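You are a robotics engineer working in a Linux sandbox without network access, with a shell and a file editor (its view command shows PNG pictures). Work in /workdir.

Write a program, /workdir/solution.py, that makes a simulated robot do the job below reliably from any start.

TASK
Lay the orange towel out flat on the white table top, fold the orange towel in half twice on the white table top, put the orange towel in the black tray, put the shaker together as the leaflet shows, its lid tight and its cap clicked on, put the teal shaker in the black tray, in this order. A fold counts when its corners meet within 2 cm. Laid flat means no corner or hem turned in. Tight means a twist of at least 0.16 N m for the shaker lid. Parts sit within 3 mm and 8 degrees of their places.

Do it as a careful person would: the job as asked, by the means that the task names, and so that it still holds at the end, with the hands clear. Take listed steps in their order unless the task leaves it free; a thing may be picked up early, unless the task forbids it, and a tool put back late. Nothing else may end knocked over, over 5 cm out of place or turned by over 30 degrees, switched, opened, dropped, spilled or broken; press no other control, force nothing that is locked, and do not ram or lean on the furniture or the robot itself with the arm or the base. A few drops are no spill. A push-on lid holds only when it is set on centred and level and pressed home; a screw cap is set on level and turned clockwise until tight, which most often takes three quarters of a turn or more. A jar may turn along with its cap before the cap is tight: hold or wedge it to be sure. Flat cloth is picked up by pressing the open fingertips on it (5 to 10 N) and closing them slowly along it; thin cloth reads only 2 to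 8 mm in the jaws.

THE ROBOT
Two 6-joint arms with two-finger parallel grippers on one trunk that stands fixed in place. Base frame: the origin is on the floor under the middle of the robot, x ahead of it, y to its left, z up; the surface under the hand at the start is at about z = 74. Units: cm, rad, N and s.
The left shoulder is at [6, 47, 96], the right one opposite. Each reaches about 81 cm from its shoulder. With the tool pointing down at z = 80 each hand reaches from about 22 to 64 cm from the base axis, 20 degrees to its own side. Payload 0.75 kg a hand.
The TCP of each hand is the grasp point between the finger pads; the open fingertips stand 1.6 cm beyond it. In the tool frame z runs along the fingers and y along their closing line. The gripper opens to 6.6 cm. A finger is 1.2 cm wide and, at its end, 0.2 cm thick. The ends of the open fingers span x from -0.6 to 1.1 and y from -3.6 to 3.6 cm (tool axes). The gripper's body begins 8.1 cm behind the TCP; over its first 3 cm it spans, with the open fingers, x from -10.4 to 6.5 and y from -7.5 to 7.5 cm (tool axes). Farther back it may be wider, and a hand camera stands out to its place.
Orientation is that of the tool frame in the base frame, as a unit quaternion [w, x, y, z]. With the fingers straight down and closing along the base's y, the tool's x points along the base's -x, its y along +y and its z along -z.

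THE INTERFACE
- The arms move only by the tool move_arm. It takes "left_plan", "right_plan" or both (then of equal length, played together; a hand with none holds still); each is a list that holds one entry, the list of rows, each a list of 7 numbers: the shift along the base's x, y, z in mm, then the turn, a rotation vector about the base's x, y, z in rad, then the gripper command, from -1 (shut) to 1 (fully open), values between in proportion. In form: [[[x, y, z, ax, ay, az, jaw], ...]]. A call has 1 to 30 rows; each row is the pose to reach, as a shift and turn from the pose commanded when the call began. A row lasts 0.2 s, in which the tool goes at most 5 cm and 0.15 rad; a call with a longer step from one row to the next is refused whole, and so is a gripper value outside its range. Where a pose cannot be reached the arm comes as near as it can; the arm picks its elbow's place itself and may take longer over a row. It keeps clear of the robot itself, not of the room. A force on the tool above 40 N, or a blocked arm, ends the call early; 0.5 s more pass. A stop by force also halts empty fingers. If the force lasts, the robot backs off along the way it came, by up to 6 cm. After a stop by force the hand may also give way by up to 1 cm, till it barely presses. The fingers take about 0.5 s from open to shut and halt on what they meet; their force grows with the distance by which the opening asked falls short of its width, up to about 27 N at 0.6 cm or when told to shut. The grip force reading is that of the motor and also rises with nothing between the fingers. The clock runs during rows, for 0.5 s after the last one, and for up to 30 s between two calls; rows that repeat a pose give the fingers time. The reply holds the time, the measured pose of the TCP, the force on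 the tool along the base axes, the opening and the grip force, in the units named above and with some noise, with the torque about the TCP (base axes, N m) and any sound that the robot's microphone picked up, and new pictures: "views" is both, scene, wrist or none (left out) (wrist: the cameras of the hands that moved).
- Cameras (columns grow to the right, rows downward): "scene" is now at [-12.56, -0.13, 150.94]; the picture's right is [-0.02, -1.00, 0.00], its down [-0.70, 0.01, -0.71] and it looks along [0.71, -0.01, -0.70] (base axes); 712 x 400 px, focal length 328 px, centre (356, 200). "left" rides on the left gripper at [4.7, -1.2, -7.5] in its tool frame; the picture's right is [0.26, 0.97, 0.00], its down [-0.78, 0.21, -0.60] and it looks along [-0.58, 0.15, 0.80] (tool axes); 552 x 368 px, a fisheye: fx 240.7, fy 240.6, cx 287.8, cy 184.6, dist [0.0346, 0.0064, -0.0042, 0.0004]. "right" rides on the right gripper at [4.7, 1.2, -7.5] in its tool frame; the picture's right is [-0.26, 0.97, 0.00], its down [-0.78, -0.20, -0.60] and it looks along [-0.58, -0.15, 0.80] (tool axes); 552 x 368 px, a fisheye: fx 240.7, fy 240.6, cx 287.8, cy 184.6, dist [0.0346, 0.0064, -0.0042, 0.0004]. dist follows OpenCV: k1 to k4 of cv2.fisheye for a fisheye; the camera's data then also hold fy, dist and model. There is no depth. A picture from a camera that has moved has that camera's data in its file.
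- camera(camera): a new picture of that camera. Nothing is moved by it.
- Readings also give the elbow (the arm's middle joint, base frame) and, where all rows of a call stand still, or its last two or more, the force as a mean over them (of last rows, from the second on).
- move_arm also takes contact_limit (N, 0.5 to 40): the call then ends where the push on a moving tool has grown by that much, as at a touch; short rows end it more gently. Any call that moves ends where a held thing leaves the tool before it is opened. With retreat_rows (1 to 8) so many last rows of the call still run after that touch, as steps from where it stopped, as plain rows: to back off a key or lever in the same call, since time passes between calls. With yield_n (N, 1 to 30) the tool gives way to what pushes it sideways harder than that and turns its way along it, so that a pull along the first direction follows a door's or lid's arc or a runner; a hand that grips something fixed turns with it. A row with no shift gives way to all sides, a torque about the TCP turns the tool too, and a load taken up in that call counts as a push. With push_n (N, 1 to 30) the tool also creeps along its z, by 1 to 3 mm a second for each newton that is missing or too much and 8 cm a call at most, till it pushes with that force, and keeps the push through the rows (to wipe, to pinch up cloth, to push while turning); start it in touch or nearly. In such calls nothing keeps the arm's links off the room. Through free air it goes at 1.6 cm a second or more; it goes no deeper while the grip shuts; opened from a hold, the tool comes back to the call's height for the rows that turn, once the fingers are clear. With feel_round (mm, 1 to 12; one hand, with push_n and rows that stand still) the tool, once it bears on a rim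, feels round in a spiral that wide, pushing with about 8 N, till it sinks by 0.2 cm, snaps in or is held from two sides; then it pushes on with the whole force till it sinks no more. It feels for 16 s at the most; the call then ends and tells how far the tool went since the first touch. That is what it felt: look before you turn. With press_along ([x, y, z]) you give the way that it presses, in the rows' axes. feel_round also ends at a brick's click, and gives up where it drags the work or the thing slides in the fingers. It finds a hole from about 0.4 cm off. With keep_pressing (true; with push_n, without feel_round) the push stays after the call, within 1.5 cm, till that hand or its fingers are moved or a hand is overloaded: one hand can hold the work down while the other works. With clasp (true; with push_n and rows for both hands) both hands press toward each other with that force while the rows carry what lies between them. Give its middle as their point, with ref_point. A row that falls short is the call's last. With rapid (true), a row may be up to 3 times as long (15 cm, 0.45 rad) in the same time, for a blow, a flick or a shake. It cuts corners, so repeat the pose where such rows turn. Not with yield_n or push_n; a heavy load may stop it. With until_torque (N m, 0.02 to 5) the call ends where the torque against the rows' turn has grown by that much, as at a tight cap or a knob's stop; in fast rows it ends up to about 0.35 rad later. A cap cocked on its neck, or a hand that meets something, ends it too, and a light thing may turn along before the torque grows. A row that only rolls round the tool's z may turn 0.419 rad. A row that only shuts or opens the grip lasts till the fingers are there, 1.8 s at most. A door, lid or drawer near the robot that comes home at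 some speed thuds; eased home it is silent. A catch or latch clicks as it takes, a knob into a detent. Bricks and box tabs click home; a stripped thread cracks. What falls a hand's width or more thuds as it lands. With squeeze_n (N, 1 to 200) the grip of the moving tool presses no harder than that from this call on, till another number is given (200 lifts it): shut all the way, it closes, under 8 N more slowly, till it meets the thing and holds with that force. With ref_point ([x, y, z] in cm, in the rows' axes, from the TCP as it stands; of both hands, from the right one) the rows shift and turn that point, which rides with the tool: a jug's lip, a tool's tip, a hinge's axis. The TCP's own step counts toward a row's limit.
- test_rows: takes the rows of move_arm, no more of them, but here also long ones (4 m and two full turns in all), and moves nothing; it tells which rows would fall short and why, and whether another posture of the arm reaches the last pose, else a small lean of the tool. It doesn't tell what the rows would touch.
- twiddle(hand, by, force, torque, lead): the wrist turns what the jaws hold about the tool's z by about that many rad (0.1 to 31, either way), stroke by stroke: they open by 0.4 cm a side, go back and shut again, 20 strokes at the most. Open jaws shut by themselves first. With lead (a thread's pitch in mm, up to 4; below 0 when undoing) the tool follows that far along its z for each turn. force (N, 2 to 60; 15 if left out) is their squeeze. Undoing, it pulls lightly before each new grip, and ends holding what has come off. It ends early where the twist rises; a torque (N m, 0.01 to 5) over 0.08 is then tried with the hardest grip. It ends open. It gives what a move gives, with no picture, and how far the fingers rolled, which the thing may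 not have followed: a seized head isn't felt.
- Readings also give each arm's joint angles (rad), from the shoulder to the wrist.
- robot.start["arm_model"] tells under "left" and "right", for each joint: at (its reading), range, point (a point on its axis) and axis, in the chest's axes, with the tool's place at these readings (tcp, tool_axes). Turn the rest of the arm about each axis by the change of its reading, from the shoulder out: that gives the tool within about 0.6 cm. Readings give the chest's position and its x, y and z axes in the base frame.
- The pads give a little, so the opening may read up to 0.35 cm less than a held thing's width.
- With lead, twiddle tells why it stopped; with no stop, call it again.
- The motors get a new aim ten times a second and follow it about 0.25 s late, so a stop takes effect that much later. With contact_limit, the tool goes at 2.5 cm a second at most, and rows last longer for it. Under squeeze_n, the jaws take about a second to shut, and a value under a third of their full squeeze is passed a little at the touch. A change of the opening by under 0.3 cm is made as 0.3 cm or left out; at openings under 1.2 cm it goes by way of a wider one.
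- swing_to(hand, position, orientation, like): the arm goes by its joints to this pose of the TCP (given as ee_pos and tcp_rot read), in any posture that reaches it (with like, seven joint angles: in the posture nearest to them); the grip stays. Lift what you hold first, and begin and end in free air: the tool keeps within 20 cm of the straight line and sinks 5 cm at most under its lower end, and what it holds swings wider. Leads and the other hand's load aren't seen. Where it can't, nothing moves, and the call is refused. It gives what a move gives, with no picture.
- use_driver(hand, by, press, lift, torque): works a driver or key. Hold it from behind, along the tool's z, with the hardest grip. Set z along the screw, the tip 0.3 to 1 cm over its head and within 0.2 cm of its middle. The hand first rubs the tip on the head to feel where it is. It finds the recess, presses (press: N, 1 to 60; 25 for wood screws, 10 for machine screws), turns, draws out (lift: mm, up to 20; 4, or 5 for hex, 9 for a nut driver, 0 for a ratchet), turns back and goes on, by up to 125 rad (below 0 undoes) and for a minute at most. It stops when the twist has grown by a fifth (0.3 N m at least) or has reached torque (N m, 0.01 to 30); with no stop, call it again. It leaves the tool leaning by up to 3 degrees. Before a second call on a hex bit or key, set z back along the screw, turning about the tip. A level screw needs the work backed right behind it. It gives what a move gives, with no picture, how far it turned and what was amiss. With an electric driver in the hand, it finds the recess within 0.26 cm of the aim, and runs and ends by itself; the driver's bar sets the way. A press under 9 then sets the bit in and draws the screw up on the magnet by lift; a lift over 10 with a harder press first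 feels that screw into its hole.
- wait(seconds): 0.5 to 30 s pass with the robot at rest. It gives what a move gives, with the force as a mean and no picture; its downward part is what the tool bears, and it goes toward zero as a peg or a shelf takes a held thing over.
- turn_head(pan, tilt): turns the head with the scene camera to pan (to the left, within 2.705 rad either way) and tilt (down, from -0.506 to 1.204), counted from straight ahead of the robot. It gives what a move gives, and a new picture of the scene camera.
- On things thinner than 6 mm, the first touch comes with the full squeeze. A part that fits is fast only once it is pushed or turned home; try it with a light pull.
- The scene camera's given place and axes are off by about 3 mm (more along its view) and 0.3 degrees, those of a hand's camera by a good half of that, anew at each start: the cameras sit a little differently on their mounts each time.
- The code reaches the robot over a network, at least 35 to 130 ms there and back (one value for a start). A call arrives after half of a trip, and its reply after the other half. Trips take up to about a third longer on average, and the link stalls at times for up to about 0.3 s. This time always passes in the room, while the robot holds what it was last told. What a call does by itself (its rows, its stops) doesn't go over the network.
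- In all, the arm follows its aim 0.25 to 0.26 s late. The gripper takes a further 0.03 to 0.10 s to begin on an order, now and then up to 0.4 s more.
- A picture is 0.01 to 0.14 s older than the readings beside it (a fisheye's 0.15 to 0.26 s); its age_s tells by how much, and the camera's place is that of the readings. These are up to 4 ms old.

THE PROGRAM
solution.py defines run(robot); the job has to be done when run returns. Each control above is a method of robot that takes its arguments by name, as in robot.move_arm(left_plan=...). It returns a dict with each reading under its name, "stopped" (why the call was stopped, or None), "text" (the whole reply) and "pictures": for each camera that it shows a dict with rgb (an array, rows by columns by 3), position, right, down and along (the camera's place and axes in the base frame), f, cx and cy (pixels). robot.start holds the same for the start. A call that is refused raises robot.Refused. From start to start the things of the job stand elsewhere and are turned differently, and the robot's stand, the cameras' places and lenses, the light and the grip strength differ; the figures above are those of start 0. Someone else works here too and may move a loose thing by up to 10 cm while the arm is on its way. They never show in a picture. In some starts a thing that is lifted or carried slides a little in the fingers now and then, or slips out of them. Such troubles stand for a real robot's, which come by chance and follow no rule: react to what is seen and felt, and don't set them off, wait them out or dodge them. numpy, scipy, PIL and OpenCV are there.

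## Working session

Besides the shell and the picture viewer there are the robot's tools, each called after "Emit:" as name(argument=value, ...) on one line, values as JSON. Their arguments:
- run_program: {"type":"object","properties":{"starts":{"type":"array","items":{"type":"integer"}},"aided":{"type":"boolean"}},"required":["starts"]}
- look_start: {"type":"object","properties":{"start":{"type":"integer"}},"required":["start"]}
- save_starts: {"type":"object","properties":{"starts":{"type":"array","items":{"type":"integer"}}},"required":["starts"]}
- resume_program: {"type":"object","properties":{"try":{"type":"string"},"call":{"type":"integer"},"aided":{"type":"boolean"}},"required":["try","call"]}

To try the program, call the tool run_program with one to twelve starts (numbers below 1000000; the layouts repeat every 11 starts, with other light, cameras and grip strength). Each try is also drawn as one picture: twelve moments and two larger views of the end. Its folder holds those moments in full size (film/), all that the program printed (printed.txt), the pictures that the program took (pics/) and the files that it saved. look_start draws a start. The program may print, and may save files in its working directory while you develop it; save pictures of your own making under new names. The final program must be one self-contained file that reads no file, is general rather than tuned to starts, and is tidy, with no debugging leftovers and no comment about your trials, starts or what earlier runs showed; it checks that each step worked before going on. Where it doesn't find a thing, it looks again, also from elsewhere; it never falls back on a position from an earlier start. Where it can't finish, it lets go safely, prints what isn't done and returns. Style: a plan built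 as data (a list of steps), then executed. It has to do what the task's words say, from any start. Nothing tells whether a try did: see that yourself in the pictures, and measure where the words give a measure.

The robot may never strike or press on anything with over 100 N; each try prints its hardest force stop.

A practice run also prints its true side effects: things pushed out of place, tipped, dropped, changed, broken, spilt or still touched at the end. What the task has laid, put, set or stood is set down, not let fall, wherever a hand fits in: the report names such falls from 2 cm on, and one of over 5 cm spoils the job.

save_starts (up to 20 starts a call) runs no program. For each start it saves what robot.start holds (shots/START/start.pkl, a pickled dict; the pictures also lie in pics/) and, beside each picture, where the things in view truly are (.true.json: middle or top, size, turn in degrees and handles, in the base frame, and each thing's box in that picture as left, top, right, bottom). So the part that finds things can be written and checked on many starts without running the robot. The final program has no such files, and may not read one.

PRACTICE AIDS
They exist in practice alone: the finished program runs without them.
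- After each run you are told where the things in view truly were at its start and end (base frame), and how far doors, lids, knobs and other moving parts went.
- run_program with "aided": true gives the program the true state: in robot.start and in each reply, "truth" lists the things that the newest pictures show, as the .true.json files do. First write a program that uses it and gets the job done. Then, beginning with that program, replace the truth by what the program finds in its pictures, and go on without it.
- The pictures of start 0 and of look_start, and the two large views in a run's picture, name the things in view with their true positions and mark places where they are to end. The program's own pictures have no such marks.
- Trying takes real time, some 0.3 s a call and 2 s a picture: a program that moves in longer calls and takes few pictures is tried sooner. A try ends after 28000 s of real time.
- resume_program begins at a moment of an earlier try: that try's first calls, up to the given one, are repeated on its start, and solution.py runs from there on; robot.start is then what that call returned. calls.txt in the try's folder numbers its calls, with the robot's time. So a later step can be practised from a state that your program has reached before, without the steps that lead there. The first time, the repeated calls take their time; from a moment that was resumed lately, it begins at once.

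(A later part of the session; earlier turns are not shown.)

```bash
cd /workdir && cat src/e_parts.py src/f_towel.py src/i_plan.py
```

```text
# ---------------------------------------------------------------- picking and placing parts

def grip_pose(part, foot, R):
    """Where the TCP is when the fingertips hold the part standing at `foot`."""
    across = 0.0 if part is LID else PAD          # the lid is to turn about the tool's own axis
    middle = foot + (part.tips + 0.4) * UP - R @ [across, 0.0, TIP - 0.4]
    return middle + max(0.0, foot[2] + part.tips - lowest_tip(middle, R, 0.0)) * UP


def gape(part):
    return min(part.width + (1.6 if part is STRAINER else 2.4), FULL_OPENING)


def grip_axes(bench, part, foot):
    """The most upright tool that reaches the part and leaves the hand room, or None."""
    arm = bench.rig.left
    outward = arm.outward(foot)
    yaws = outward + np.arange(-80, 81, 10)
    if part is RING:              # the fingers close on it clear of its eye
        yaws = bench.eye + np.r_[np.arange(-40, 41, 10), np.arange(140, 221, 10)]
    options = []
    for lean in range(0, 34, 3):
        for yaw in yaws:
            R = tool(yaw, lean, outward)
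            p = grip_pose(part, foot, R)
            if abs(wrap(yaw - outward)) < (100 if lean == 0 or part is RING else 25) and all(
                    arm.reaches(p + up * UP, R, 0.6) for up in (0, 6)):
                room = min(bench.hand_room(p + up * UP, R, FULL_OPENING, but=(part,)) for up in (0, 4))
                if room > 0.7:
                    options.append((min(room, 2.0) - 0.004 * abs(wrap(yaw - outward)), R))
        if options:
            return max(options, key=lambda option: option[0])[1]
    return None


def holds(arm, part):
    return part.width - 0.7 < arm.opening < part.width + 0.4


def approach(bench, part):
    """Bring the open hand just over the part, following it if it has moved; give the grip pose."""
    rig, arm = bench.rig, bench.rig.left
    foot, stage, R = bench.places[part], 0, None
    for _ in range(8):
        if stage < 2:
            R = grip_axes(bench, part, foot)
        if R is None:
            raise Trouble(f"the hand cannot get at the {part.name}")
        p = grip_pose(part, foot, R)
        over = (part.height - part.tips + (3.5 if stage == 0 else 0.7)) * UP
        if stage == 0:
            bench.go(arm, p + over, R, opening=FULL_OPENING)
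        else:
            rig.settle(arm, p + over, R, within=0.15)
        seen = bench.spot_again(part, rig.look(arm))
        if seen is None:
            return None
        shift, foot = norm(seen - foot), seen
        if stage and shift < 0.5:
            return grip_pose(part, foot, R), R
        stage = 0 if shift > 2.0 else stage + 1
    return None


def pick(job, part):
    """Take a part off the table with the left hand and lift it a little."""
    rig, bench, arm = job.rig, job.bench, job.rig.left
    for _ in range(5):
        find_loose(job)
        if part not in bench.places:
            raise Trouble(f"the {part.name} is not to be found")
        pose = approach(bench, part)
        if pose is None:
            del bench.places[part]
            continue
        p, R = pose
        rig.move(arm, at(p, arm.p[2]), R, opening=gape(part))
        if rig.sink(arm, p, R):
            rig.grip([arm], 0.0, rows=3, squeeze_n=200)
            held = arm.R.T @ (bench.places[part] - arm.p), arm.R.T
            if holds(arm, part) and rig.move(arm, arm.p + 1.5 * UP, speed=5) and holds(arm, part):
                del bench.places[part]
                job.held = (part, *held)
                return
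        rig.grip([arm], FULL_OPENING, rows=3)
        rig.move(arm, p + (part.height - part.tips + 4) * UP, R)
    raise Trouble(f"the {part.name} could not be picked up")


def carry(job, p, R, speed=10.0):
    """Take the held part to a pose of the hand, no higher than the things in between ask."""
    rig, bench, arm = job.rig, job.bench, job.rig.left
    part, foot, axes = job.held
    rim = foot + part.extent * Part.CIRCLE[::4] @ axes.T
    for height in np.arange(max(arm.p[2], p[2]), 112, 1.0):
        ends = [(at(arm.p, height), arm.R), (at(p, height), R)]
        if all(min(bench.hand_room(*pose, part.width), bench.room(pose[0] + rim @ pose[1].T).min()) > 0.9
               for pose in glide(ends, 30)[1:-2]):
            break
    if not rig.follow({arm: ends + [(p, R)]}, speed=speed) or not holds(arm, part):
        raise Trouble(f"the {part.name} slipped from the fingers")


def put_down(job, spot, R):
    """Stand the held part on the table."""
    rig, bench, arm = job.rig, job.bench, job.rig.left
    part, foot, _ = job.held
    p = spot - R @ foot
    carry(job, p + 1.5 * UP, R)
    rig.move(arm, p - 0.25 * UP, R, speed=2, free=False)
    rig.grip([arm], gape(part), rows=4)
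    job.held = None
    bench.places[part] = spot
    rig.move(arm, p + (part.height - part.tips + 1.0) * UP, R, speed=5)
    rig.move(arm, arm.p + 2.5 * UP, R, opening=FULL_OPENING)
    if bench.spot_again(part, rig.look(arm)) is None:
        del bench.places[part]


def turned_for(job, spot, wanted=0.0):
    """The held part's tool, turned about the upright so as to reach the spot with room, or None.

    It turns by `wanted` if it can.
    """
    bench, arm = job.bench, job.rig.left
    part, foot, _ = job.held
    swing = wrap(arm.outward(spot) - arm.outward(arm.p))
    options = []
    for extra in range(-90, 91, 15):
        R = turn(UP, swing + extra) @ arm.R
        p = spot - R @ foot
        if -R[:, 0] @ heading(arm.outward(spot)) > -0.5 and all(arm.reaches(p + up * UP, R, 0.3) for up in (0, 7)):
            options.append((min(bench.hand_room(p, R, FULL_OPENING), 2.0) - 0.004 * abs(swing + extra - wanted), R))
    return max(options, key=lambda option: option[0], default=(0, None))[1]


def parking(bench, part, leaving=()):
    """Free spots beside the towel's stretch, the best first: the bottle's far out, the others' clear of the bottle."""
    points = bench.grid.points[bench.inset > part.extent + 1.2]
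    reach = np.linalg.norm((points - bench.rig.left.kin.shoulder)[..., :2], axis=-1)
    room = bench.room(points, but=(part, *leaving)) - part.extent
    beside = bench.off_zone(points) - part.extent
    cost = 30 * np.maximum(3.0 - beside, 0) + 60 * np.maximum(1.0 - room, 0)
    if part is BOTTLE:
        cost += 3 * np.maximum(9.0 - beside, 0) + np.maximum(2.5 - room, 0) ** 2 - 0.1 * points[:, 0]
        cost += 1000 * (reach > 57.0)
    else:
        cost += np.maximum(4.0 - room, 0) ** 2 + 0.3 * np.maximum(6.0 - beside, 0) + 0.08 * abs(points[:, 0] - 31)
        cost += 1000 * (reach > 55.0) + np.maximum(reach + part.extent - 50.0, 0)
        if BOTTLE in bench.places:
            cost += 10 * np.maximum(12.5 - np.linalg.norm(points - bench.places[BOTTLE], axis=-1), 0)
        if BOTTLE in in_the_way(bench, PARTS):
            kept = parking(bench, BOTTLE, in_the_way(bench, PARTS))[0]
            cost += 20 * np.maximum(part.extent + BOTTLE.radius + 1.5 - np.linalg.norm(points - kept, axis=-1), 0)
    return points[np.argsort(cost)]


def in_the_way(bench, parts, share=1.0):
    """Those of the parts that lack this share of the distance which they are to keep from the towel's stretch."""
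    return [part for part, foot in bench.places.items()
            if part in parts and bench.off_zone(foot) < part.radius + share * (7.0 if part is BOTTLE else 2.3)]


def find_loose(job):
    """Look around until all loose parts are found."""
    for _ in range(3):
        missing = [part for part in job.loose() if part not in job.bench.places]
        if missing:
            job.bench.find_parts(job.bench.look_around(), missing)


def make_room(job, parts=PARTS):
    """Stand these parts clear of the stretch that the towel needs, the bottle as late as may be."""
    bench, parts = job.bench, list(parts)
    find_loose(job)
    while in_the_way(bench, parts):
        part = min(in_the_way(bench, parts),
                   key=lambda p: (grip_axes(bench, p, bench.places[p]) is None, p is BOTTLE, -p.extent))
        parts.remove(part)
        pick(job, part)
        set_aside(job)
        find_loose(job)


def set_aside(job):
    for spot in parking(job.bench, job.held[0])[:3000:25]:
        R = turned_for(job, spot)
        if R is not None:
            return put_down(job, spot, R)
    raise Trouble(f"there is no place for the {job.held[0].name}")


# ---------------------------------------------------------------- seeing the towel

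CLOTH = 0.45              # the thickness of the towel
WORK = Grid((22, 80), (-62, 42), 0.2)


class Corner:
    """A square corner of the towel's outline, with the two hems that leave it."""

    def __init__(self, point, hems, flaw):
        self.point, self.hems, self.flaw = point, hems, flaw
        self.inward = unit(hems[0] + hems[1])


def line_through(points):
    middle = points.mean(0)
    way = np.linalg.eigh((points - middle).T @ (points - middle))[1][:, -1]
    return middle, way, float(np.sqrt((np.cross(points - middle, way) ** 2).sum(1).mean()))


def crossing(a, a_way, b, b_way):
    return a + a_way * np.cross(b - a, b_way)[2] / np.cross(a_way, b_way)[2]


class Outline:
    """The towel's silhouette in one view, as if it all lay at one height."""

    def __init__(self, bench, view, grid=WORK, height=CLOTH):
        labels, z = labelled(view), TABLE + height
        self.grid = grid
        orange = (grid.seen(view, labels == ORANGE, z) > 0.5).astype(np.uint8)
        warmth = cv2.GaussianBlur(grid.seen(view, view.rgb @ [1.0, 0.0, -1.0], z), (0, 0), 1.0)
        warmer = 2 * warmth > cv2.dilate(warmth, disc(5)) + cv2.erode(warmth, disc(5))
        self.cells = ndimage.binary_fill_holes(largest(
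            cv2.erode(orange, disc(1)) | cv2.dilate(orange, disc(2)) & warmer))
        self.area = self.cells.sum() * grid.step ** 2
        self.points, self.true = np.zeros((0, 3)), np.zeros(0, bool)
        if self.area > 10:
            cells = self.cells.astype(np.uint8)
            self.points = grid.place(cv2.findContours(cells, cv2.RETR_EXTERNAL, cv2.CHAIN_APPROX_NONE)[0][0][:, 0])
            on_table, on_tray = (grid.seen(view, cv2.erode(np.isin(labels, hiding, invert=True).astype(np.uint8), disc(3)), z)
                                 for hiding in ((BLACK, TEAL, HIDDEN), (TEAL, HIDDEN)))
            in_sight = np.where(bench.off_tray(grid.points) < 1.5, on_tray, on_table)
            self.true = grid.value(np.pad(in_sight[2:-2, 2:-2], 2), self.points) > 0.9

    def corners(self, hem=4.5):
        """The square corners whose two hems run straight over open table."""
        count, span = len(self.points), int(hem / self.grid.step / 1.1)
        if count < 4 * span:
            return []
        before, after = (unit(np.roll(self.points, k, 0) - self.points) for k in (span, -span))
        sharp = (before * after).sum(1) - 9 * (np.cross(before, after)[:, 2] > 0)
        found = []
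        for k in np.nonzero((sharp == ndimage.maximum_filter1d(sharp, span, mode="wrap")) & (sharp > -0.6))[0]:
            stretches = [(k + way * np.arange(span // 5, span)) % count for way in (-1, 1)]
            if min(self.true[s].mean() for s in stretches) < 0.6:
                continue
            (a, a_way, a_rough), (b, b_way, b_rough) = (line_through(self.points[s[self.true[s]]]) for s in stretches)
            if abs(a_way @ b_way) > 0.55:
                continue
            point = crossing(a, a_way, b, b_way)
            hems = unit([a - point, b - point])
            blunt = np.linalg.norm(self.points - point, axis=1).min()
            flaw = 1.5 * abs(hems[0] @ hems[1]) + 3 * max(a_rough, b_rough) + 0.7 * blunt
            if all(norm(point - other.point) > 2 for other in found):
                found.append(Corner(point, hems, flaw))
        return found

    def tip(self, way, near=None):
        """The spot of the outline that sticks out farthest this way, taken as a corner; None if none is seen."""
        points = self.points[self.true]
        if near is not None:
            points = points[np.linalg.norm(points - near, axis=1) < 7]
        if len(points) < 10:
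            return None
        point = points[np.argmax(points @ way)]
        square = [corner for corner in self.corners() if norm(corner.point - point) < 2 and corner.flaw < 1.2]
        if square:
            return square[0]
        cloth = self.grid.points[self.cells]
        inward = bearing((cloth[np.linalg.norm(cloth - point, axis=1) < 5] - point).mean(0))
        return Corner(point, [heading(inward - 45), heading(inward + 45)], 2.0)

    def edge(self, point, way):
        """Where the outline ends this way, on the line through this point; None if that is not seen."""
        points = self.points[self.true] - at(point, TABLE)
        along = points @ way
        along = along[(abs(np.cross(points, way)[:, 2]) < 1.2) & (abs(along) < 4)]
        return at(point, TABLE) + np.percentile(along, 80) * way if len(along) > 4 else None

    def rectangle(self):
        """The four-sided figure that fits the outline, near left corner first, then clockwise from above."""
        if self.area < 100:
            return None
        box = self.grid.place(cv2.boxPoints(cv2.minAreaRect(cv2.findNonZero(self.cells.astype(np.uint8)))))
        middle = box.mean(0)
        box = np.array(sorted(box, key=lambda p: -(bearing(p - middle) - 179) % 360))
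        points = self.points[self.true]
        for band in (2.0, 0.8):
            lines = []
            for a, b in zip(box, np.roll(box, -1, 0)):
                along, off = (points - a) @ unit(b - a), abs(np.cross(points - a, unit(b - a))[:, 2])
                near = points[(off < band) & (along > 1) & (along < norm(b - a) - 1)]
                lines.append(line_through(near)[:2] if len(near) > 15 else (a, unit(b - a)))
            box = np.array([crossing(*lines[k - 1], *lines[k]) for k in range(4)])
        return box

    def four_corners(self):
        """The corners of that figure as the outline itself shows them; None where it shows no square one."""
        box, corners = self.rectangle(), self.corners()
        return [min((corner for corner in corners if norm(corner.point - point) < 4 and corner.flaw < 1.2),
                    key=lambda corner: corner.flaw, default=None) for point in box] if box is not None else [None] * 4

    def box(self):
        """The places of the four corners, or None unless all are seen."""
        corners = self.four_corners()
        return np.array([corner.point for corner in corners]) if all(corners) else None


def hanging(scene, point, facing):
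    """The towel where it hangs in the upright plane through this point: spots, which are cloth, their brightness."""
    across, up = np.meshgrid(np.arange(-24, 24, 0.2), np.arange(TABLE - point[2] - 4, 0, 0.2))
    spots = point + across[..., None] * np.cross(UP, facing) + up[..., None] * UP
    pixels = scene.project(spots)
    cloth = scene.sample(largest(labelled(scene) == ORANGE).astype(np.float32), pixels) > 0.5
    return spots, cloth, np.log(scene.sample(scene.rgb[..., 0].astype(np.float32), pixels) + 1)


def front_flap(scene, middle):
    """To which side (+1 left, -1 right) the front one of the two flaps under the taut diagonal hangs.

    The front flap's hem runs on as a line beyond the notch between the two tips.
    """
    _, cloth, light = hanging(scene, middle, heading(0))
    low = np.where(cloth.any(0), cloth.argmax(0), len(cloth))
    half = len(low) // 2
    tips = np.array([np.argmin(low[:half]), half + np.argmin(low[half:])])
    notch = tips[0] + np.argmax(low[tips[0]:tips[1] + 1])
    if low[notch] - low[tips].max() < 10:
        return 1 if np.argmin(low) > half else -1
    rise, run = np.gradient(cv2.GaussianBlur(light, (0, 0), 1.0))
    inside = cv2.erode(cloth.astype(np.uint8), disc(4))

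    def line(way, offset):
        (dx, dy, _), steps = heading(way), np.arange(8, 45)
        cells = [low[notch] + steps * dy + offset * dx, notch + steps * dx - offset * dy]
        return abs(ndimage.map_coordinates((rise * dx - run * dy) * inside, cells, order=1).mean())

    strengths = [max(line(bearing([notch - tip, low[notch] - low[tip]]) + off, offset)
                     for off in range(-12, 13, 2) for offset in range(-3, 4)) for tip in tips]
    return 1 if strengths[1] > strengths[0] else -1


# ---------------------------------------------------------------- the plan

class Job:
    """The robot, the bench, and how far the work has got."""

    def __init__(self, robot):
        self.rig = Rig(robot)
        self.bench = Bench(self.rig)
        self.twists = {}          # arm: how far its hand is turned against the corner that it holds
        self.relaid = 0           # how often in a row the towel was laid anew from a hem
        self.held = None          # the part in the left hand, its foot and its axes in the tool frame
        self.fitted = []
        self.mouth = None         # the bottle's mouth in the frame of the right hand, which holds it
        self.eye = None           # the bearing that the ring's eye is to have
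        self.empty = None         # how bright the empty bottle's floor looks
        self.screwed = 0.0        # how far the lid has been turned
        self.twist = 0.0          # the twist that it took in the end

    def loose(self):
        return [part for part in PARTS if part not in self.fitted]


def parts_found(job):
    find_loose(job)
    return all(part in job.bench.places for part in PARTS)


def has_room(job):
    return parts_found(job) and not in_the_way(job.bench, PARTS, 0.6)


def drop_part(job):
    """Stand the part that the left hand still holds on the table, and open that hand."""
    rig, arm = job.rig, job.rig.left
    if job.held and holds(arm, job.held[0]):
        set_aside(job)
    job.held = None
    rig.grip([arm], FULL_OPENING, rows=4)
    job.bench.rise(arm)


# A step is tried until its check holds, and `tidy` frees the hands after a try that broke off.
# If a failed try has also undone the step before, the work goes back to the step numbered `back`.
Step = collections.namedtuple("Step", "name do check tidy tries back", defaults=(4, None))


def fitting(part):
    return Step(f"put the {part.name} in its place", functools.partial(fit, part=part),
                functools.partial(sits, part=part), drop_part)


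PLAN = [
    Step("find the table, the tray and the parts", calibrate, parts_found, drop_part, 2),
    Step("clear a stretch of the table", make_room, has_room, drop_part, 12),
    Step("lay the towel out flat", spread, is_flat, drop_cloth, 20),
    Step("fold the towel lengthwise", fold_lengthwise, is_strip, drop_cloth, 8, back=1),
    Step("fold the towel crosswise", fold_crosswise, is_folded, drop_cloth, 6, back=1),
    Step("put the towel in the tray", stow_towel, towel_in_tray, drop_cloth, 4, back=1),
    Step("stand the bottle within reach of both hands", stand_bottle, at_site, drop_part),
    fitting(BALL),
    fitting(RING),
    fitting(STRAINER),
    fitting(LID),
    Step("screw the lid tight", screw_lid, lid_is_tight, drop_part, 3),
    fitting(CAP),
    Step("put the shaker in the tray", stow_shaker, shaker_in_tray, drop_shaker, 3),
]


def attempt(job, *actions):
    """Do these in turn; give what the last one tells, or None if one of them breaks off."""
    try:
        return [action(job) for action in actions][-1]
    except Trouble as trouble:
        print(f"trouble: {trouble}")
        return None


def execute(job, plan, index=0):
    """Work through the plan; give the steps that are not done."""
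    tried = collections.Counter()
    while index < len(plan) and tried[index] < plan[index].tries:
        step = plan[index]
        tried[index] += 1
        if attempt(job, step.do, step.check):
            print(f"done: {step.name}")
            index += 1
        else:
            attempt(job, step.tidy)
            if step.back is not None and not attempt(job, plan[index - 1].check):
                index = step.back
    return plan[index:]


def clear_hands(job):
    if has_bottle(job):
        release_bottle(job)
    job.bench.park(*job.rig.arms)


def run(robot):
    job = Job(robot)
    left_over = execute(job, PLAN)
    attempt(job, clear_hands)
    for step in left_over:
        print(f"not done: {step.name}")
```

```bash
cd /workdir && cat src/h_shaker.py
```

```text
# ---------------------------------------------------------------- building the shaker

# part: how high its foot is over the table where it meets the bottle, and where it sits
SEATS = {BALL: (15.0, 14.3), RING: (15.0, 12.75), STRAINER: (15.0, 14.2), LID: (15.1, 14.35), CAP: (18.35, 17.25)}
HOPS = [(0.0, 0)] * 2 + [(0.15, way) for way in (0, 180, 90, 270)] + [(0.3, way) for way in (45, 225, 135, 315)]
THREAD = (0.7, 9.4)       # the lid goes down by so many cm, in so many rad
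TIGHT = 0.175             # N m
WAIST, CHEST = 7.0, 10.0  # how high the bottle is held while it is built, and while it is carried


def site(bench):
    """Where the shaker is built: the left hand reaches it from above, the right one from the side."""
    return zone_point(bench, 7.0, 8.0, 0.0)


def print_bearing(view, foot):
    """The bearing at which the bottle's column of figures stands."""
    bearings, heights = bearing(view.p - foot) + np.arange(-66, 67), np.arange(2.05, 12.5, 0.1)
    wall = foot + BOTTLE.radius * np.array([heading(b) for b in bearings]) + heights[:, None, None] * UP
    red = view.sample(view.rgb[..., 0].astype(np.float32), view.project(wall))
    figures = np.cos(2 * np.pi * (heights - 3.1) / 2.09) @ (red - ndimage.gaussian_filter1d(red, 10, axis=0))
    return float(bearings[np.argmax(ndimage.gaussian_filter1d(figures, 13, mode="constant"))])


def stand_bottle(job):
    """Stand the bottle at the site, its figures turned to where the right hand will come from."""
    bench, spot = job.bench, site(job.bench)
    make_room(job, PARTS[1:])
    for _ in range(3):
        bench.park()
        scene, wanted = job.rig.scene(), 0.0
        if BOTTLE in bench.places and bench.spot_again(BOTTLE, scene) is not None:
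            wanted = wrap(job.rig.right.outward(spot) + 170 - print_bearing(scene, bench.places[BOTTLE]))
            if at_site(job) and abs(wanted) < 35:
                return
        pick(job, BOTTLE)
        R = turned_for(job, spot, wanted)
        if R is None:
            raise Trouble("the bottle cannot be stood where the shaker is to be built")
        put_down(job, spot, R)


def at_site(job):
    return BOTTLE in job.bench.places and norm(job.bench.places[BOTTLE] - site(job.bench)) < 3


def side_pose(arm, foot, height, back=0.0):
    """The hand lying nearly level, round the bottle's body or so far short of it."""
    outward = arm.outward(foot)
    R = tool(outward, 80 - 1.7 * np.clip(height - WAIST, 0, 3))
    return foot + height * UP - PAD * R[:, 0] - back * heading(outward), R


def hold_bottle(job):
    """Take the standing bottle from the side with the right hand, and press it onto the table."""
    rig, bench, arm = job.rig, job.bench, job.rig.right
    for _ in range(4):
        find_bottle(job)
        foot = bench.places[BOTTLE]
        if arm.q[4] > 0:
            bench.go(arm, side_pose(arm, foot, 23, 11)[0], tool(arm.outward(foot), 35), opening=FULL_OPENING)
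            rig.swing(arm, *side_pose(arm, foot, 23, 11))
        for back in (8, 8, 4):
            rig.settle(arm, *side_pose(arm, foot, WAIST, back), within=0.15)
            view = rig.look(arm)
            before, foot = foot, bench.spot_again(BOTTLE, view)
            print('   right sees', foot, foot is not None and BOTTLE.match(view, foot))
            if foot is None or back == 4 and norm(foot - before) > 1.0:
                break
            if back == 8:
                job.eye = print_bearing(view, foot) + 78.5
        else:
            rig.settle(arm, *side_pose(arm, foot, WAIST), within=0.15, speed=4)
            if clasp_bottle(job):
                rig.steer(arm, arm.bearing_down(6.0), 4)
                return
        release_bottle(job)
        bench.park(arm)
    raise Trouble("the right hand does not get hold of the bottle")


def find_bottle(job):
    bench = job.bench
    if BOTTLE not in bench.places or LID not in job.fitted and bench.spot_again(BOTTLE, job.rig.scene()) is None:
        if not bench.find_parts(bench.look_around(), [BOTTLE]):
            raise Trouble("the bottle is not to be found")


def clasp_bottle(job):
    job.rig.grip([job.rig.right], 0.0, rows=5, squeeze_n=200)
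    return has_bottle(job)


def has_bottle(job):
    return job.rig.right.holding and abs(job.rig.right.opening - 2 * BOTTLE.radius) < 0.4


def open_round_bottle(job):
    rig, arm = job.rig, job.rig.right
    rig.steer(arm, arm.bearing_down(0.0), 3)
    rig.grip([arm], FULL_OPENING, rows=6)


def release_bottle(job):
    arm = job.rig.right
    open_round_bottle(job)
    job.rig.move(arm, arm.p - 7 * heading(arm.outward(arm.p)), speed=5)


def bottle_foot(job):
    """The table point under the mouth of the held bottle."""
    return at(job.rig.right.p + job.rig.right.R @ job.mouth, TABLE)


def seat_of(job, part):
    """How high the part's foot is once it is on."""
    sunk = THREAD[0] * min(job.screwed / THREAD[1], 1.0) if part is LID else 0.0
    return 0.0 if part is BOTTLE else SEATS[part][1] - sunk


def look_from_above(job, height=BOTTLE.height):
    """The left hand's view of the bottle's top, from where it brings the parts."""
    arm, foot = job.rig.left, job.bench.places[BOTTLE]
    R = tool(arm.outward(foot))
    job.bench.go(arm, foot + (height + 2.5) * UP - R @ TIPS, R, opening=FULL_OPENING)
    return job.rig.look(arm)


def look_inside(job):
    """How bright the bottle's floor is, seen straight down its mouth, against the table."""
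    arm, foot = job.rig.left, bottle_foot(job)
    R = tool(arm.outward(foot) + 80)
    job.bench.go(arm, foot + 27.5 * UP - R @ (arm.camera_p - [0.8, 0, 0]), R)
    view = job.rig.look(arm)
    green = view.rgb[..., 1].astype(np.float32)
    floor = foot + 2 * UP + np.linspace(0.3, 1.8, 8)[:, None, None] * Part.CIRCLE
    return float(view.sample(green, view.project(floor)).mean() / np.median(green[labelled(view) == WHITE]))


def steady_bottle(job):
    """Have the right hand hold the bottle, and the left hand's camera find its top."""
    bench, right = job.bench, job.rig.right
    if not has_bottle(job):
        make_room(job, [part for part in job.loose() if part is not BOTTLE])
        bench.park()
        hold_bottle(job)
    elif job.fitted[-1:] == [STRAINER]:       # it hides the mouth, and lies in it with some play
        return
    top = next(part for part in (LID, STRAINER, BOTTLE) if part in job.fitted + [BOTTLE])
    foot = seat_of(job, top)
    view = look_from_above(job, foot + top.height)
    seen = top.fit(view, bench.places[BOTTLE] + foot * UP, reach=0.8, fine=0.01)[0]
    print('   top', top.name, seen, top.match(view, seen))
    if top.match(view, seen)[0] < 0.6:
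        raise Trouble("the bottle's top is not to be made out")
    bench.places[BOTTLE] = at(seen, TABLE)
    job.mouth = right.R.T @ (at(seen, TABLE + BOTTLE.height) - right.p)


def sight_held(job, adopt=True):
    """Find how the part sits between the fingers: the view, its foot, and by how much it has tipped."""
    arm, (part, foot, axes) = job.rig.left, job.held
    view, (p, R) = job.rig.look(arm), arm.pose()
    shifts = np.c_[R.T, np.zeros((3, 3))]
    tipping = np.r_[-np.cross(0.3 * R[:, 1], part.tips * UP), 0.3 * R[:, 1]]
    plain = part.fit(view, p + R @ foot, R @ axes, shifts[:2], reach=0.7, fine=0.01)
    slid = part.fit(view, *plain, np.vstack([shifts, tipping]), reach=1.0, fine=0.01)
    tipped = np.degrees(norm(logm(slid[1] @ plain[1].T)))
    print('   in hand', part.name, foot, R.T @ (plain[0] - p), R.T @ (slid[0] - p), 'tipped %.1f' % tipped,
          np.array([part.match(view, *plain), part.match(view, *slid)]).ravel())
    best = slid if part.match(view, *slid)[0] > part.match(view, *plain)[0] + 0.04 else plain
    if adopt:
        if part.match(view, *best)[0] < (0.4 if part is BALL else 0.55):
            raise Trouble(f"the {part.name} does not sit well in the fingers")
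        job.held = (part, R.T @ (best[0] - p), R.T @ best[1])
    return view, best[0], tipped


def level(job, R):
    """This tool, tipped so that the held part stands upright."""
    return expm(np.cross(R @ job.held[2][:, 2], UP)) @ R


def bring(job, part):
    """Fetch a part and hold it up beside the bottle's mouth; give the tool's axes for putting it on."""
    rig, bench, arm = job.rig, job.bench, job.rig.left
    pick(job, part)
    outward = arm.outward(bottle_foot(job))
    beside = bottle_foot(job) + 12.5 * heading(outward + 90)
    R = turn(UP, outward - bearing(-arm.R[:, 0])) @ arm.R
    carry(job, beside + 1.5 * UP - R @ job.held[1], R)
    view, foot, _ = sight_held(job)
    if part is RING:
        swing = wrap(job.eye - ring_eye(view, foot))
        R = turn(UP, np.clip(swing, -165, 165)) @ R
    carry(job, beside + (SEATS[part][0] + 2.5) * UP - R @ job.held[1], R)
    sight_held(job)
    return R


def set_on(job, R):
    """Lower the held part onto its seat, trying again a hair to each side if it stops short."""
    rig, arm, part = job.rig, job.rig.left, job.held[0]
    entry, seat = SEATS[part]

    def pose(height):
        axes = level(job, R)
        return bottle_foot(job) + height * UP + hop - axes @ job.held[1], axes

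    def lower(heights, lag):
        for height in heights:
            rig.creep(arm, *pose(height))
            if not holds(arm, part):
                raise Trouble(f"the {part.name} slipped from the fingers")
            print('     miss %.2f' % height, arm.p - pose(height)[0])
            if arm.p[2] > pose(height)[0][2] + lag:
                return False
        return True

    for distance, way in HOPS:
        hop = distance * heading(way)
        for _ in range(3):
            rig.move(arm, *pose(entry + 2.6), speed=6)
            lower(entry + np.array([2.0, 1.5, 1.0, 0.55]), 1.0)
            if norm((arm.p - pose(entry)[0])[:2]) < 0.1:
                break
        entered = lower(entry + np.array([0.15, -0.25, -0.6]), 0.4)
        T(job, 'entry', part.name)
        if entered and part is RING:
            entered = sight_held(job, adopt=False)[2] < 7.0
        if entered:
            lower(np.linspace(entry - 0.6, seat - (0.0 if part is BALL else 0.35), 2 + int(2 * (entry - seat)))[1:], 0.55)
            T(job, 'seat', part.name); print('     short', arm.p[2] - pose(seat)[0][2])
            if arm.p[2] < pose(seat)[0][2] + 0.4:
                return
        rig.move(arm, at(arm.p, pose(entry + 2.6)[0][2]), speed=3)
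        sight_held(job)
    raise Trouble(f"the {part.name} does not go on")


def leave(job):
    """Let go of the part that sits on the bottle."""
    rig, arm, part = job.rig, job.rig.left, job.held[0]
    if part is not BALL:
        rig.steer(arm, arm.bearing_down(2.0), 3)
    rig.grip([arm], gape(part), rows=4)
    job.held = None
    rig.move(arm, at(arm.p, TABLE + SEATS[part][0] + part.height + TIP + 1.0), speed=4)


def roll(job, angle, speed=0.12, **options):
    """Turn only the left wrist, to this angle; less is clockwise."""
    arm = job.rig.left
    return job.rig.steer(arm, np.r_[arm.aim[:5], angle], 1 + int(abs(angle - arm.aim[5]) / speed), **options)


def stroke(job):
    """Turn the gripped lid on; tell the twist that it ends with, over that of its free run."""
    rig, arm = job.rig, job.rig.left
    free = [0.11]
    while arm.q[5] > -2.3:
        before = arm.q[5]
        ran = roll(job, max(before - 0.6, -2.6), 0.05, until_torque=0.25)
        job.screwed += before - arm.q[5]
        twists = [rig.reply["left_moment"][2]]
        if ran and twists[0] < np.mean(free) + 0.1:
            free.append(twists[0])
            continue
        for _ in range(5):
            roll(job, arm.aim[5] - 0.04, 0.02)
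            twists.append(rig.reply["left_moment"][2])
        print('     twists', twists, 'free %.3f' % np.mean(free), 'screwed %.2f' % job.screwed)
        if np.mean(twists[2:]) - np.mean(free) > TIGHT:
            return np.mean(twists[2:]) - np.mean(free)
    return 0.0


def screw_lid(job):
    """Turn the lid clockwise by its spout, stroke by stroke, until it resists."""
    rig, arm = job.rig, job.rig.left
    steady_bottle(job)
    for _ in range(5):
        roll(job, 2.6)
        R = tool(bearing(-arm.R[:, 0]))
        p = grip_pose(LID, bottle_foot(job) + seat_of(job, LID) * UP, R)
        rig.move(arm, p + 1.8 * UP, R, opening=gape(LID))
        if rig.sink(arm, p, R) and rig.grip([arm], 0.0, rows=4) and holds(arm, LID):
            rig.steer(arm, arm.bearing_down(7.0), 3)
            before, job.twist = job.screwed, stroke(job)
            T(job, 'stroke', 'lid', 'ring')
            if job.twist and job.screwed < 0.6 * THREAD[1]:       # it binds too early: it is cocked
                roll(job, 2.6, 0.05)
                job.screwed, job.twist = before, 0.0
        rig.grip([arm], gape(LID), rows=3)
        rig.move(arm, p + 2.5 * UP, R=tool(bearing(-arm.R[:, 0])), speed=5)
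        if job.twist:
            break
    roll(job, 0.0)


def lid_is_tight(job):
    return job.twist > TIGHT and sits(job, LID)


def press_cap(job):
    rig, arm = job.rig, job.rig.left
    for force in (10, 15, 20, 25, 30):
        if "snap" not in rig.heard:
            rig.steer(arm, arm.bearing_down(force), 5); T(job, 'press%d' % force, 'cap')
    if "snap" not in rig.heard:
        raise Trouble("the cap does not click")


def fit(job, part):
    """Put the next part on the bottle."""
    steady_bottle(job)
    if part is BALL and job.empty is None:
        job.empty = look_inside(job)
    R = bring(job, part)
    job.rig.heard = ""
    set_on(job, R)
    if part is CAP:
        press_cap(job)
    leave(job)


def sits(job, part):
    """Whether the left hand's camera shows the part in its place."""
    if part is BALL:
        full = look_inside(job); print('   floor %.3f %.3f' % (job.empty, full))
        there = full > job.empty + 0.01
    else:
        seat = bottle_foot(job) + seat_of(job, part) * UP
        view = look_from_above(job, max(BOTTLE.height, seat_of(job, part) + part.height))
        seen = part.fit(view, seat, reach=0.6)[0]
        print('   sits', part.name, seen - seat, np.r_[part.match(view, seat), part.match(view, seen)])
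        there = norm(seen - seat) < 0.45 and part.match(view, seen)[0] > 0.5
    if there and part not in job.fitted:
        job.fitted.append(part)
    return there


def tray_spot(job):
    """The spot in the far half of the tray that lies clearest of its rim and of the towel."""
    bench, scene = job.bench, job.rig.scene()
    bench.follow_tray(scene)
    grid = Grid.around(bench.tray[0], 22, 0.25)
    towel = grid.seen(scene, labelled(scene) == ORANGE, TABLE + 2.5) > 0.5
    towel = cv2.morphologyEx(towel.astype(np.uint8), cv2.MORPH_OPEN, disc(2))
    room = np.minimum(ndimage.distance_transform_edt(1 - towel) * grid.step, -bench.off_tray(grid.points) - 1.0)
    own = (grid.points - bench.tray[0]) @ turn(UP, bench.tray[1])
    score = np.where(own[..., 0] > 6, np.minimum(room, 5.5) + 0.02 * own[..., 0] - 0.01 * abs(own[..., 1]), -9)
    best = np.unravel_index(np.argmax(score), room.shape)
    print('   tray', bench.tray, 'spot', grid.points[best], room[best])
    return grid.points[best] + TRAY_FLOOR * UP


def stow_shaker(job):
    """Carry the shaker by its body to the free end of the tray."""
    rig, bench, arm = job.rig, job.bench, job.rig.right

    def carry_along(points):
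        going = rig.follow({arm: [side_pose(arm, point, grasp) for point in points]}, speed=7)
        bench.places[BOTTLE] = at(arm.p + PAD * arm.R[:, 0], TABLE)
        if not going or not has_bottle(job):
            raise Trouble("the shaker slipped from the fingers")

    bench.park()
    if not has_bottle(job):
        hold_bottle(job)
    start = at(arm.p + PAD * arm.R[:, 0], TABLE)
    open_round_bottle(job)
    rig.settle(arm, *side_pose(arm, start, CHEST), speed=3, within=0.15)
    if not clasp_bottle(job):
        raise Trouble("the right hand lost the shaker")
    T(job, 'regrip', 'ring')
    grasp, spot = arm.p[2] - TABLE, tray_spot(job)
    way = np.linspace(start, at(spot, TABLE), 13)
    carry_along(way + np.where(bench.off_tray(way) > 10, 1.5, 5.0)[:, None] * UP)
    T(job, 'over', 'ring')
    middle = bench.tray[0]
    again = tray_spot(job)
    if norm(bench.tray[0] - middle) > 2.5:
        spot = again
        carry_along([at(spot, TABLE + 5.0)])
    carry_along([spot + 1.0 * UP])
    rig.move(arm, *side_pose(arm, spot - 0.7 * UP, grasp), speed=2, free=False)
    T(job, 'down', 'ring')
    release_bottle(job)


def shaker_in_tray(job):
    view, foot = job.rig.look(job.rig.right), job.bench.places[BOTTLE] + TRAY_FLOOR * UP
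    foot = BOTTLE.fit(view, foot)[0]
    print('   stands', foot, BOTTLE.match(view, foot))
    job.bench.park()
    job.bench.find_tray(job.rig.scene())
    return min(BOTTLE.match(view, foot)) > 0.5 and job.bench.off_tray(foot) < -BOTTLE.radius


def drop_shaker(job):
    """Stand the shaker down if the right hand still holds it, and take that hand away."""
    arm = job.rig.right
    if has_bottle(job):
        foot = at(arm.p + PAD * arm.R[:, 0], TABLE)
        job.rig.move(arm, *side_pose(arm, foot, min(arm.p[2] - TABLE, CHEST - 0.7)), speed=2, free=False)
    release_bottle(job)
```

```bash
cd /workdir && cat dev/x14.py dev/common.py dev/harness.py dev/x6.py; cat dev/build.py
```

```text
exec_closeup=None
def closeup(job,tag):
    rig=job.rig; t=rig.robot.truth['orange towel']; c=np.array(t['own_corners']); mid=np.array(t.get('centre',c.mean(0))[:2])
    groups=[(rig.left,c[c[:,1]>mid[1]]),(rig.right,c[c[:,1]<=mid[1]])] if tag=='f1' else [(rig.right,c)]
    for arm,g in groups:
        if not len(g): continue
        p=at(g.mean(0),TABLE); yaw=bearing(mid-p[:2])
        if tag=='f1': yaw=-45*arm.sign
        if abs(wrap(yaw-arm.outward(p)))>140: yaw=arm.outward(p)+140*np.sign(wrap(yaw-arm.outward(p)))
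        job.bench.go(arm,*arm.touching(p-1.5*heading(yaw)+6.5*UP,yaw),opening=FULL_OPENING)
        keep(_look(rig,arm),'close_%s_%s'%(tag,arm.side),truth=t)
_tow=tow
def tow(job,routes,speed=8.0):
    _tow(job,routes,speed)
    if TRACE[0]: print('   tips',*[a.tips for a in routes],'lean',*[int(np.degrees(np.arccos(-a.R[2,2]))) for a in routes]); tw(job,'tow')
TRACE=[0]
def setvar(k):
    g=globals(); g['SLACK'][1]=(0.8,1.8)[k%2]; g['SIDE']=(6.6,4.6)[k//2%2]; g['MODE3']=('turn','across','hang')[k%3]; g['GOAL2']=24 if k%3==2 else 26.5
    pin=(2.4,3.0)[(k//4+k)%2]; EDGE_PINCHES[2]=(4.8,1.4+pin,pin,10.0,18.0)
    if k%3==2: PLAN[5]=PLAN[5]._replace(do=lambda job:hang_towel(job)); PLAN[5].do.__name__='stow_towel'
    print('VARIANT',SLACK[1],SIDE,pin,MODE3)
def cached(robot,k):
    job,_=restore('048_start%d/ck_calibrate.pkl'%k); rig=job.rig; rig.robot=Spy(robot); rig.reply=robot.start
    for arm in rig.arms: arm.read(robot.start); arm.aim=arm.q+arm.sag(arm.q); arm.jaw=1.0
    job.bench.tray=job.bench.tray[:2]
    rig.follow({arm: [((25, 55 * arm.sign, 104), tool())] for arm in rig.arms}, speed=18, opening=FULL_OPENING)
    rig.call("turn_head", pan=0.0, tilt=0.8); job.bench.follow_tray(rig.scene())
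    return job
def main(robot):
    import re; k=int(re.search(r'start(\d+)',os.getcwd()).group(1))
    job=cached(robot,k); setvar(k); steps(job,1,1); rig=job.rig; L=[logged(s) for s in PLAN]
    def go(i):
        ok=attempt(job,L[i].do,L[i].check)
        if not ok: attempt(job,L[i].tidy)
        return ok
    while rig.reply.get('time',0)<LIMIT:
        if not go(2): continue
        if go(3) is None: continue
        attempt(job,lambda j: closeup(j,'f1'))
        if gaps(job)[1]>3.5: continue
        for _ in range(3):
            r=go(4)
            if r is not None or gaps(job)[1]>3.5 or gaps(job)[2]<38: break
        if r is None: continue
        attempt(job,lambda j: closeup(j,'f2'))
        if gaps(job)[5]>6.0: continue
        TRACE[0]=1
        for _ in range(3):
            r=go(5)
            if r is not None or gaps(job)[5]>6.0: break
        TRACE[0]=0
        if r is not None: attempt(job,lambda j: closeup(j,'f3')); break
    attempt(job,clear_hands)
LIMIT=640
def show(r):
    if isinstance(r,dict): return {a.side:show(c) for a,c in r.items()}
    return r if np.isscalar(r) or r is None else (r.point[:2].round(1).tolist(),round(bearing(r.inward)),float(round(r.flaw,2)))
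def tw(job, tag):
    rig=job.rig; v=_scene(rig); t = rig.robot.truth['orange towel']; keep(v, tag + '_scene', truth=t); c=np.array(t['own_corners'])
    print('>>',tag, 'c%d'%rig.robot.n, t['own_corners'], t['lies_open'], t['top_z'], 'open', rig.left.opening, rig.right.opening); return c
def traced(name):
    f=globals()[name]
    def g(job,*a,**k):
        r=f(job,*a,**k); print(name,'->',show(r)); tw(job,name); return r
    globals()[name]=g
for n in ('trail','stretch','lay_tips'): traced(n)
_pu=pinch_up
def pinch_up(job,pinches):
    _pu(job,pinches); print('PINCH',[(a.side[0],p.layers,p.spot[:2].round(1).tolist(),float(p.rolls[1]),int(np.degrees(np.arccos(-p.R[2,2]))),round(p.opening,1),a.opening) for a,p in pinches.items()]); tw(job,'pinch_up')
def gaps(job):
    c=np.array(job.rig.robot.truth['orange towel']['own_corners'])[:,:2]
    return np.sort([norm(a-b) for a,b in itertools.combinations(c,2)])
_me=measures
def measures(b,*a):
    print('   box',None if b is None else (b[:,:2].round(1).tolist(),sides(b))); return _me(b,*a)
_ex=Flap.excess
def excess(s,b,v):
    e=_ex(s,b,v); t=s.arm.tips
    print('     K',s.arm.side[0],s.corner[:2],'radius %.2f excess %.2f'%(s.radius,-9 if e is None else e),'tips',t,b.rig.robot.truth.get('orange towel',{}).get('own_corners')); return e
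Flap.excess=excess
_oc=open_on_cloth
def open_on_cloth(job,*a,**k): print('   tips',*[x.tips for x in a[0]],'lean',*[int(np.degrees(np.arccos(-x.R[2,2]))) for x in a[0]]); tw(job,'before_open'); _oc(job,*a,**k); tw(job,'opened')
LOOSE=[]
def logged(step):
    name=getattr(step.do,'__name__',None) or step.do.keywords['part'].name
    def check(job):
        ok=step.check(job); tw(job,name) if name in('spread','fold_lengthwise','fold_crosswise','stow_towel') else T(job,name,name)
        line='CHECK %s %s c%d t%.0f'%(name,ok,job.rig.robot.n,job.rig.reply.get('time',0))
        if name in('fold_lengthwise','fold_crosswise','stow_towel'): line+=' gaps %s'%gaps(job)[:2 if name=='fold_lengthwise' else 6]
        if name=='spread': line+=' open %s'%job.rig.robot.truth['orange towel']['lies_open']
        print(line)
        if ok or name in LOOSE: mark(job,name)
        return ok or name in LOOSE
    return step._replace(check=check)
def steps(job,first=0,last=99):
    print('LEFT',[s.name for s in execute(job,[logged(s) for s in PLAN[:last+1]],first)])
def variant(robot,n): return int(round(100*robot.start['left_ee_pos'][0]))%n
def run(robot):
    try: main(robot)
    except Exception: print(traceback.format_exc()); builtins.print(traceback.format_exc().splitlines()[-1])
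def T(job,tag,*names):
    keep(_scene(job.rig),tag+'_scene'); t=job.rig.robot.truth
    print('>>',tag,'c%d'%job.rig.robot.n,' | '.join('%s %s z%s y%d t%d'%(n.split()[-1],true_foot(t[n])[:2],t[n]['foot_top_z'][0],t[n]['yaw'],t[n]['tilt']) for n in NAMES if n in t and (NAMES[n].name in names or NAMES[n] is BOTTLE)),'L',job.rig.left.tips,job.rig.left.opening,'R',job.rig.right.p,'F',job.rig.reply['left_ft_force'])


# ================= development harness =================
import pickle, os, time, traceback
np.set_printoptions(precision=2, suppress=True, linewidth=170)
import builtins
LOG=open('log.txt','w',buffering=1) if os.path.basename(os.getcwd())!='workdir' else None
def print(*a,**k): builtins.print(*a,file=LOG,**k)
class Spy:
    def __init__(s, robot, n=0): s.robot = robot; s.Refused = robot.Refused; s.start = robot.start; s.n = n; s.truth = {}; s.note(robot.start)
    def note(s, r):
        for t in r.get('truth', []): s.truth[t['name']] = t
    def __getattr__(s, name):
        if name.startswith('__'): raise AttributeError(name)
        def f(**k):
            s.n += 1
            r = getattr(s.robot, name)(**k); s.note(r)
            if r.get('stopped'): print('   [%d] %s STOPPED: %s' % (s.n, name, r['stopped']))
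            known = ('time', 'left_', 'right_', 'chest', 'head', 'left joints', 'right joints', 'taken', 'stopped', 'stops so far')
            extra = [l for l in r['text'].split('\n') if not l.startswith(known)]
            if extra: print('   [%d] %s: %s' % (s.n, name, ' | '.join(extra)[:500]))
            return r
        return f
def checkpoint(obj, rig, name):
    spy = rig.robot; rig.robot = None; reply = rig.reply; rig.reply = None
    with open('ck_%s.pkl' % name, 'wb') as f: Pk(f).dump((obj, spy.n))
    rig.robot = spy; rig.reply = reply
    print('== checkpoint', name, 'call', spy.n, 't', reply.get('time'), 'real %.0f' % (time.time() - T0))
class Pk(pickle.Pickler):
    def persistent_id(s, o):
        if isinstance(o, Part): return o.name.upper()
        return o.__name__ if (isinstance(o, type) or callable(o)) and globals().get(getattr(o, '__name__', '')) is o and getattr(o, '__module__', '') == __name__ else None
class Unp(pickle.Unpickler):
    def persistent_load(s, n): return globals()[n]
def restore(path): return Unp(open('/workdir/runs/' + path, 'rb')).load()
SHOT = [0]
def keep(view, name, **extra):
    SHOT[0] += 1; os.makedirs('v', exist_ok=True); base = 'v/%03d_%s' % (SHOT[0], name)
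    cv2.imwrite(base + '.png', view.rgb[:, :, ::-1])
    pickle.dump(dict(picture={k: v for k, v in view.picture.items()}, p=view.p, R=view.R, hand=view.hand, **extra), open(base + '.pkl', 'wb'))
    return view
T0 = time.time()
NAMES={'teal shaker':BOTTLE,'whisk ball':BALL,'carry ring':RING,'yellow strainer':STRAINER,'shaker lid':LID,'spout cap':CAP}
def true_foot(t):
    c=at(t['centre'],t['foot_top_z'][0])
    return c-1.2*heading(t['yaw']) if t['name']=='carry ring' else c
def report(job):
    T=job.rig.robot.truth
    for n,part in NAMES.items():
        f=job.bench.places.get(part)
        print('   ',part.name,f,'score %.2f'%getattr(part,'score',-1),'err',None if f is None or n not in T else (f-true_foot(T[n]))[:2],'tilt',T.get(n,{}).get('tilt'))
    print('    tray',job.bench.tray,T.get('black tray'))
def resume(robot, path):
    job,n=restore(path); job.rig.robot=Spy(robot,n); job.rig.reply=robot.start; return job
def mark(job,name): checkpoint(job,job.rig,name)
_look=Rig.look; _scene=Rig.scene
def look(s,arm): return keep(_look(s,arm),'%s_c%d'%(arm.side,s.robot.n))
def scene(s,picture=None): return _scene(s,picture) if picture is not None else keep(_scene(s),'scene_c%d'%s.robot.n)
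Rig.look=look; Rig.scene=scene
def resume_auto(robot, name='spread'):
    """Load the checkpoint of the try whose calls.txt has this time."""
    import glob
    t='%.1f s'%robot.start['time']; found=[]
    for path in sorted(glob.glob('/workdir/runs/*/ck_%s.pkl'%name)):
        d=os.path.dirname(path)
        if not os.path.exists(d+'/calls.txt'): continue
        ns=[int(l.split()[0]) for l in open(d+'/calls.txt') if ' %s '%t in l]
        if not ns: continue
        try: job,n=Unp(open(path,'rb')).load()
        except Exception: continue
        found.append((sum(norm(a.q-np.array(robot.start[a.side+'_joint angles'])[a.kin.used]) for a in job.rig.arms),path,ns[-1],n,job))
    miss,path,n1,n,job=min(found,key=lambda f:f[:2])
    job.rig.robot=Spy(robot,n1); job.rig.reply=robot.start; print('resumed',path,n1,n,miss)
    if miss>1e-3:
        for arm in job.rig.arms: arm.read(robot.start); arm.loosen()
    return job
FILM=[0]
_call=Rig.call
def call(s,name,**k):
    r=_call(s,name,**k); n=s.robot.n
    TR.write('%d %s t%.1f '%(n,name,r['time'])+' '.join('%s tips %s z %s o %.2f F %s'%(a.side[0],a.tips,a.R[:,2],a.opening,r[a.side+'_ft_force']) for a in s.arms)+'\n')
    if FILM[0] and name in('move_arm','twiddle'):
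        for a in s.arms:
            if a.side+'_plan' in k or k.get('hand')==a.side: keep(_look(s,a),'film_%s_c%d'%(a.side,n))
        keep(_scene(s),'film_scene_c%d'%n)
        for w in FILM[1:]:
            t=s.robot.truth.get(w,{}); print('   film c%d'%n,w,t.get('own_corners') or {k:t.get(k) for k in('centre','yaw','tilt')},t.get('top_z',''),' '.join('%s %s o%.2f'%(a.side[0],a.tips,a.opening) for a in s.arms))
    return r
Rig.call=call
TR=open('trace.txt','w',buffering=1) if LOG else None
def main(robot):
    global LEAN3
    LEAN3=(25,42)[variant(robot,2)]; print('LEAN3',LEAN3)
    LOOSE[:]=['fold_lengthwise','fold_crosswise','stow_towel']
    PLAN[2]=PLAN[2]._replace(tries=6)
    job=Job(Spy(robot)); steps(job); attempt(job,clear_hands)
    builtins.print('|'.join(l.strip()[:60] for l in open('log.txt') if l.startswith(('LEFT','trouble')))[:400])
import sys,glob
files=sorted(glob.glob('/workdir/src/*.py'))+(['/workdir/dev/harness.py','/workdir/dev/common.py',sys.argv[1]] if len(sys.argv)>1 else [])
s=''.join(open(f).read() for f in files); open('/workdir/solution.py','w').write(s); compile(s,'solution.py','exec'); print(s.count('\n'),'lines')
```

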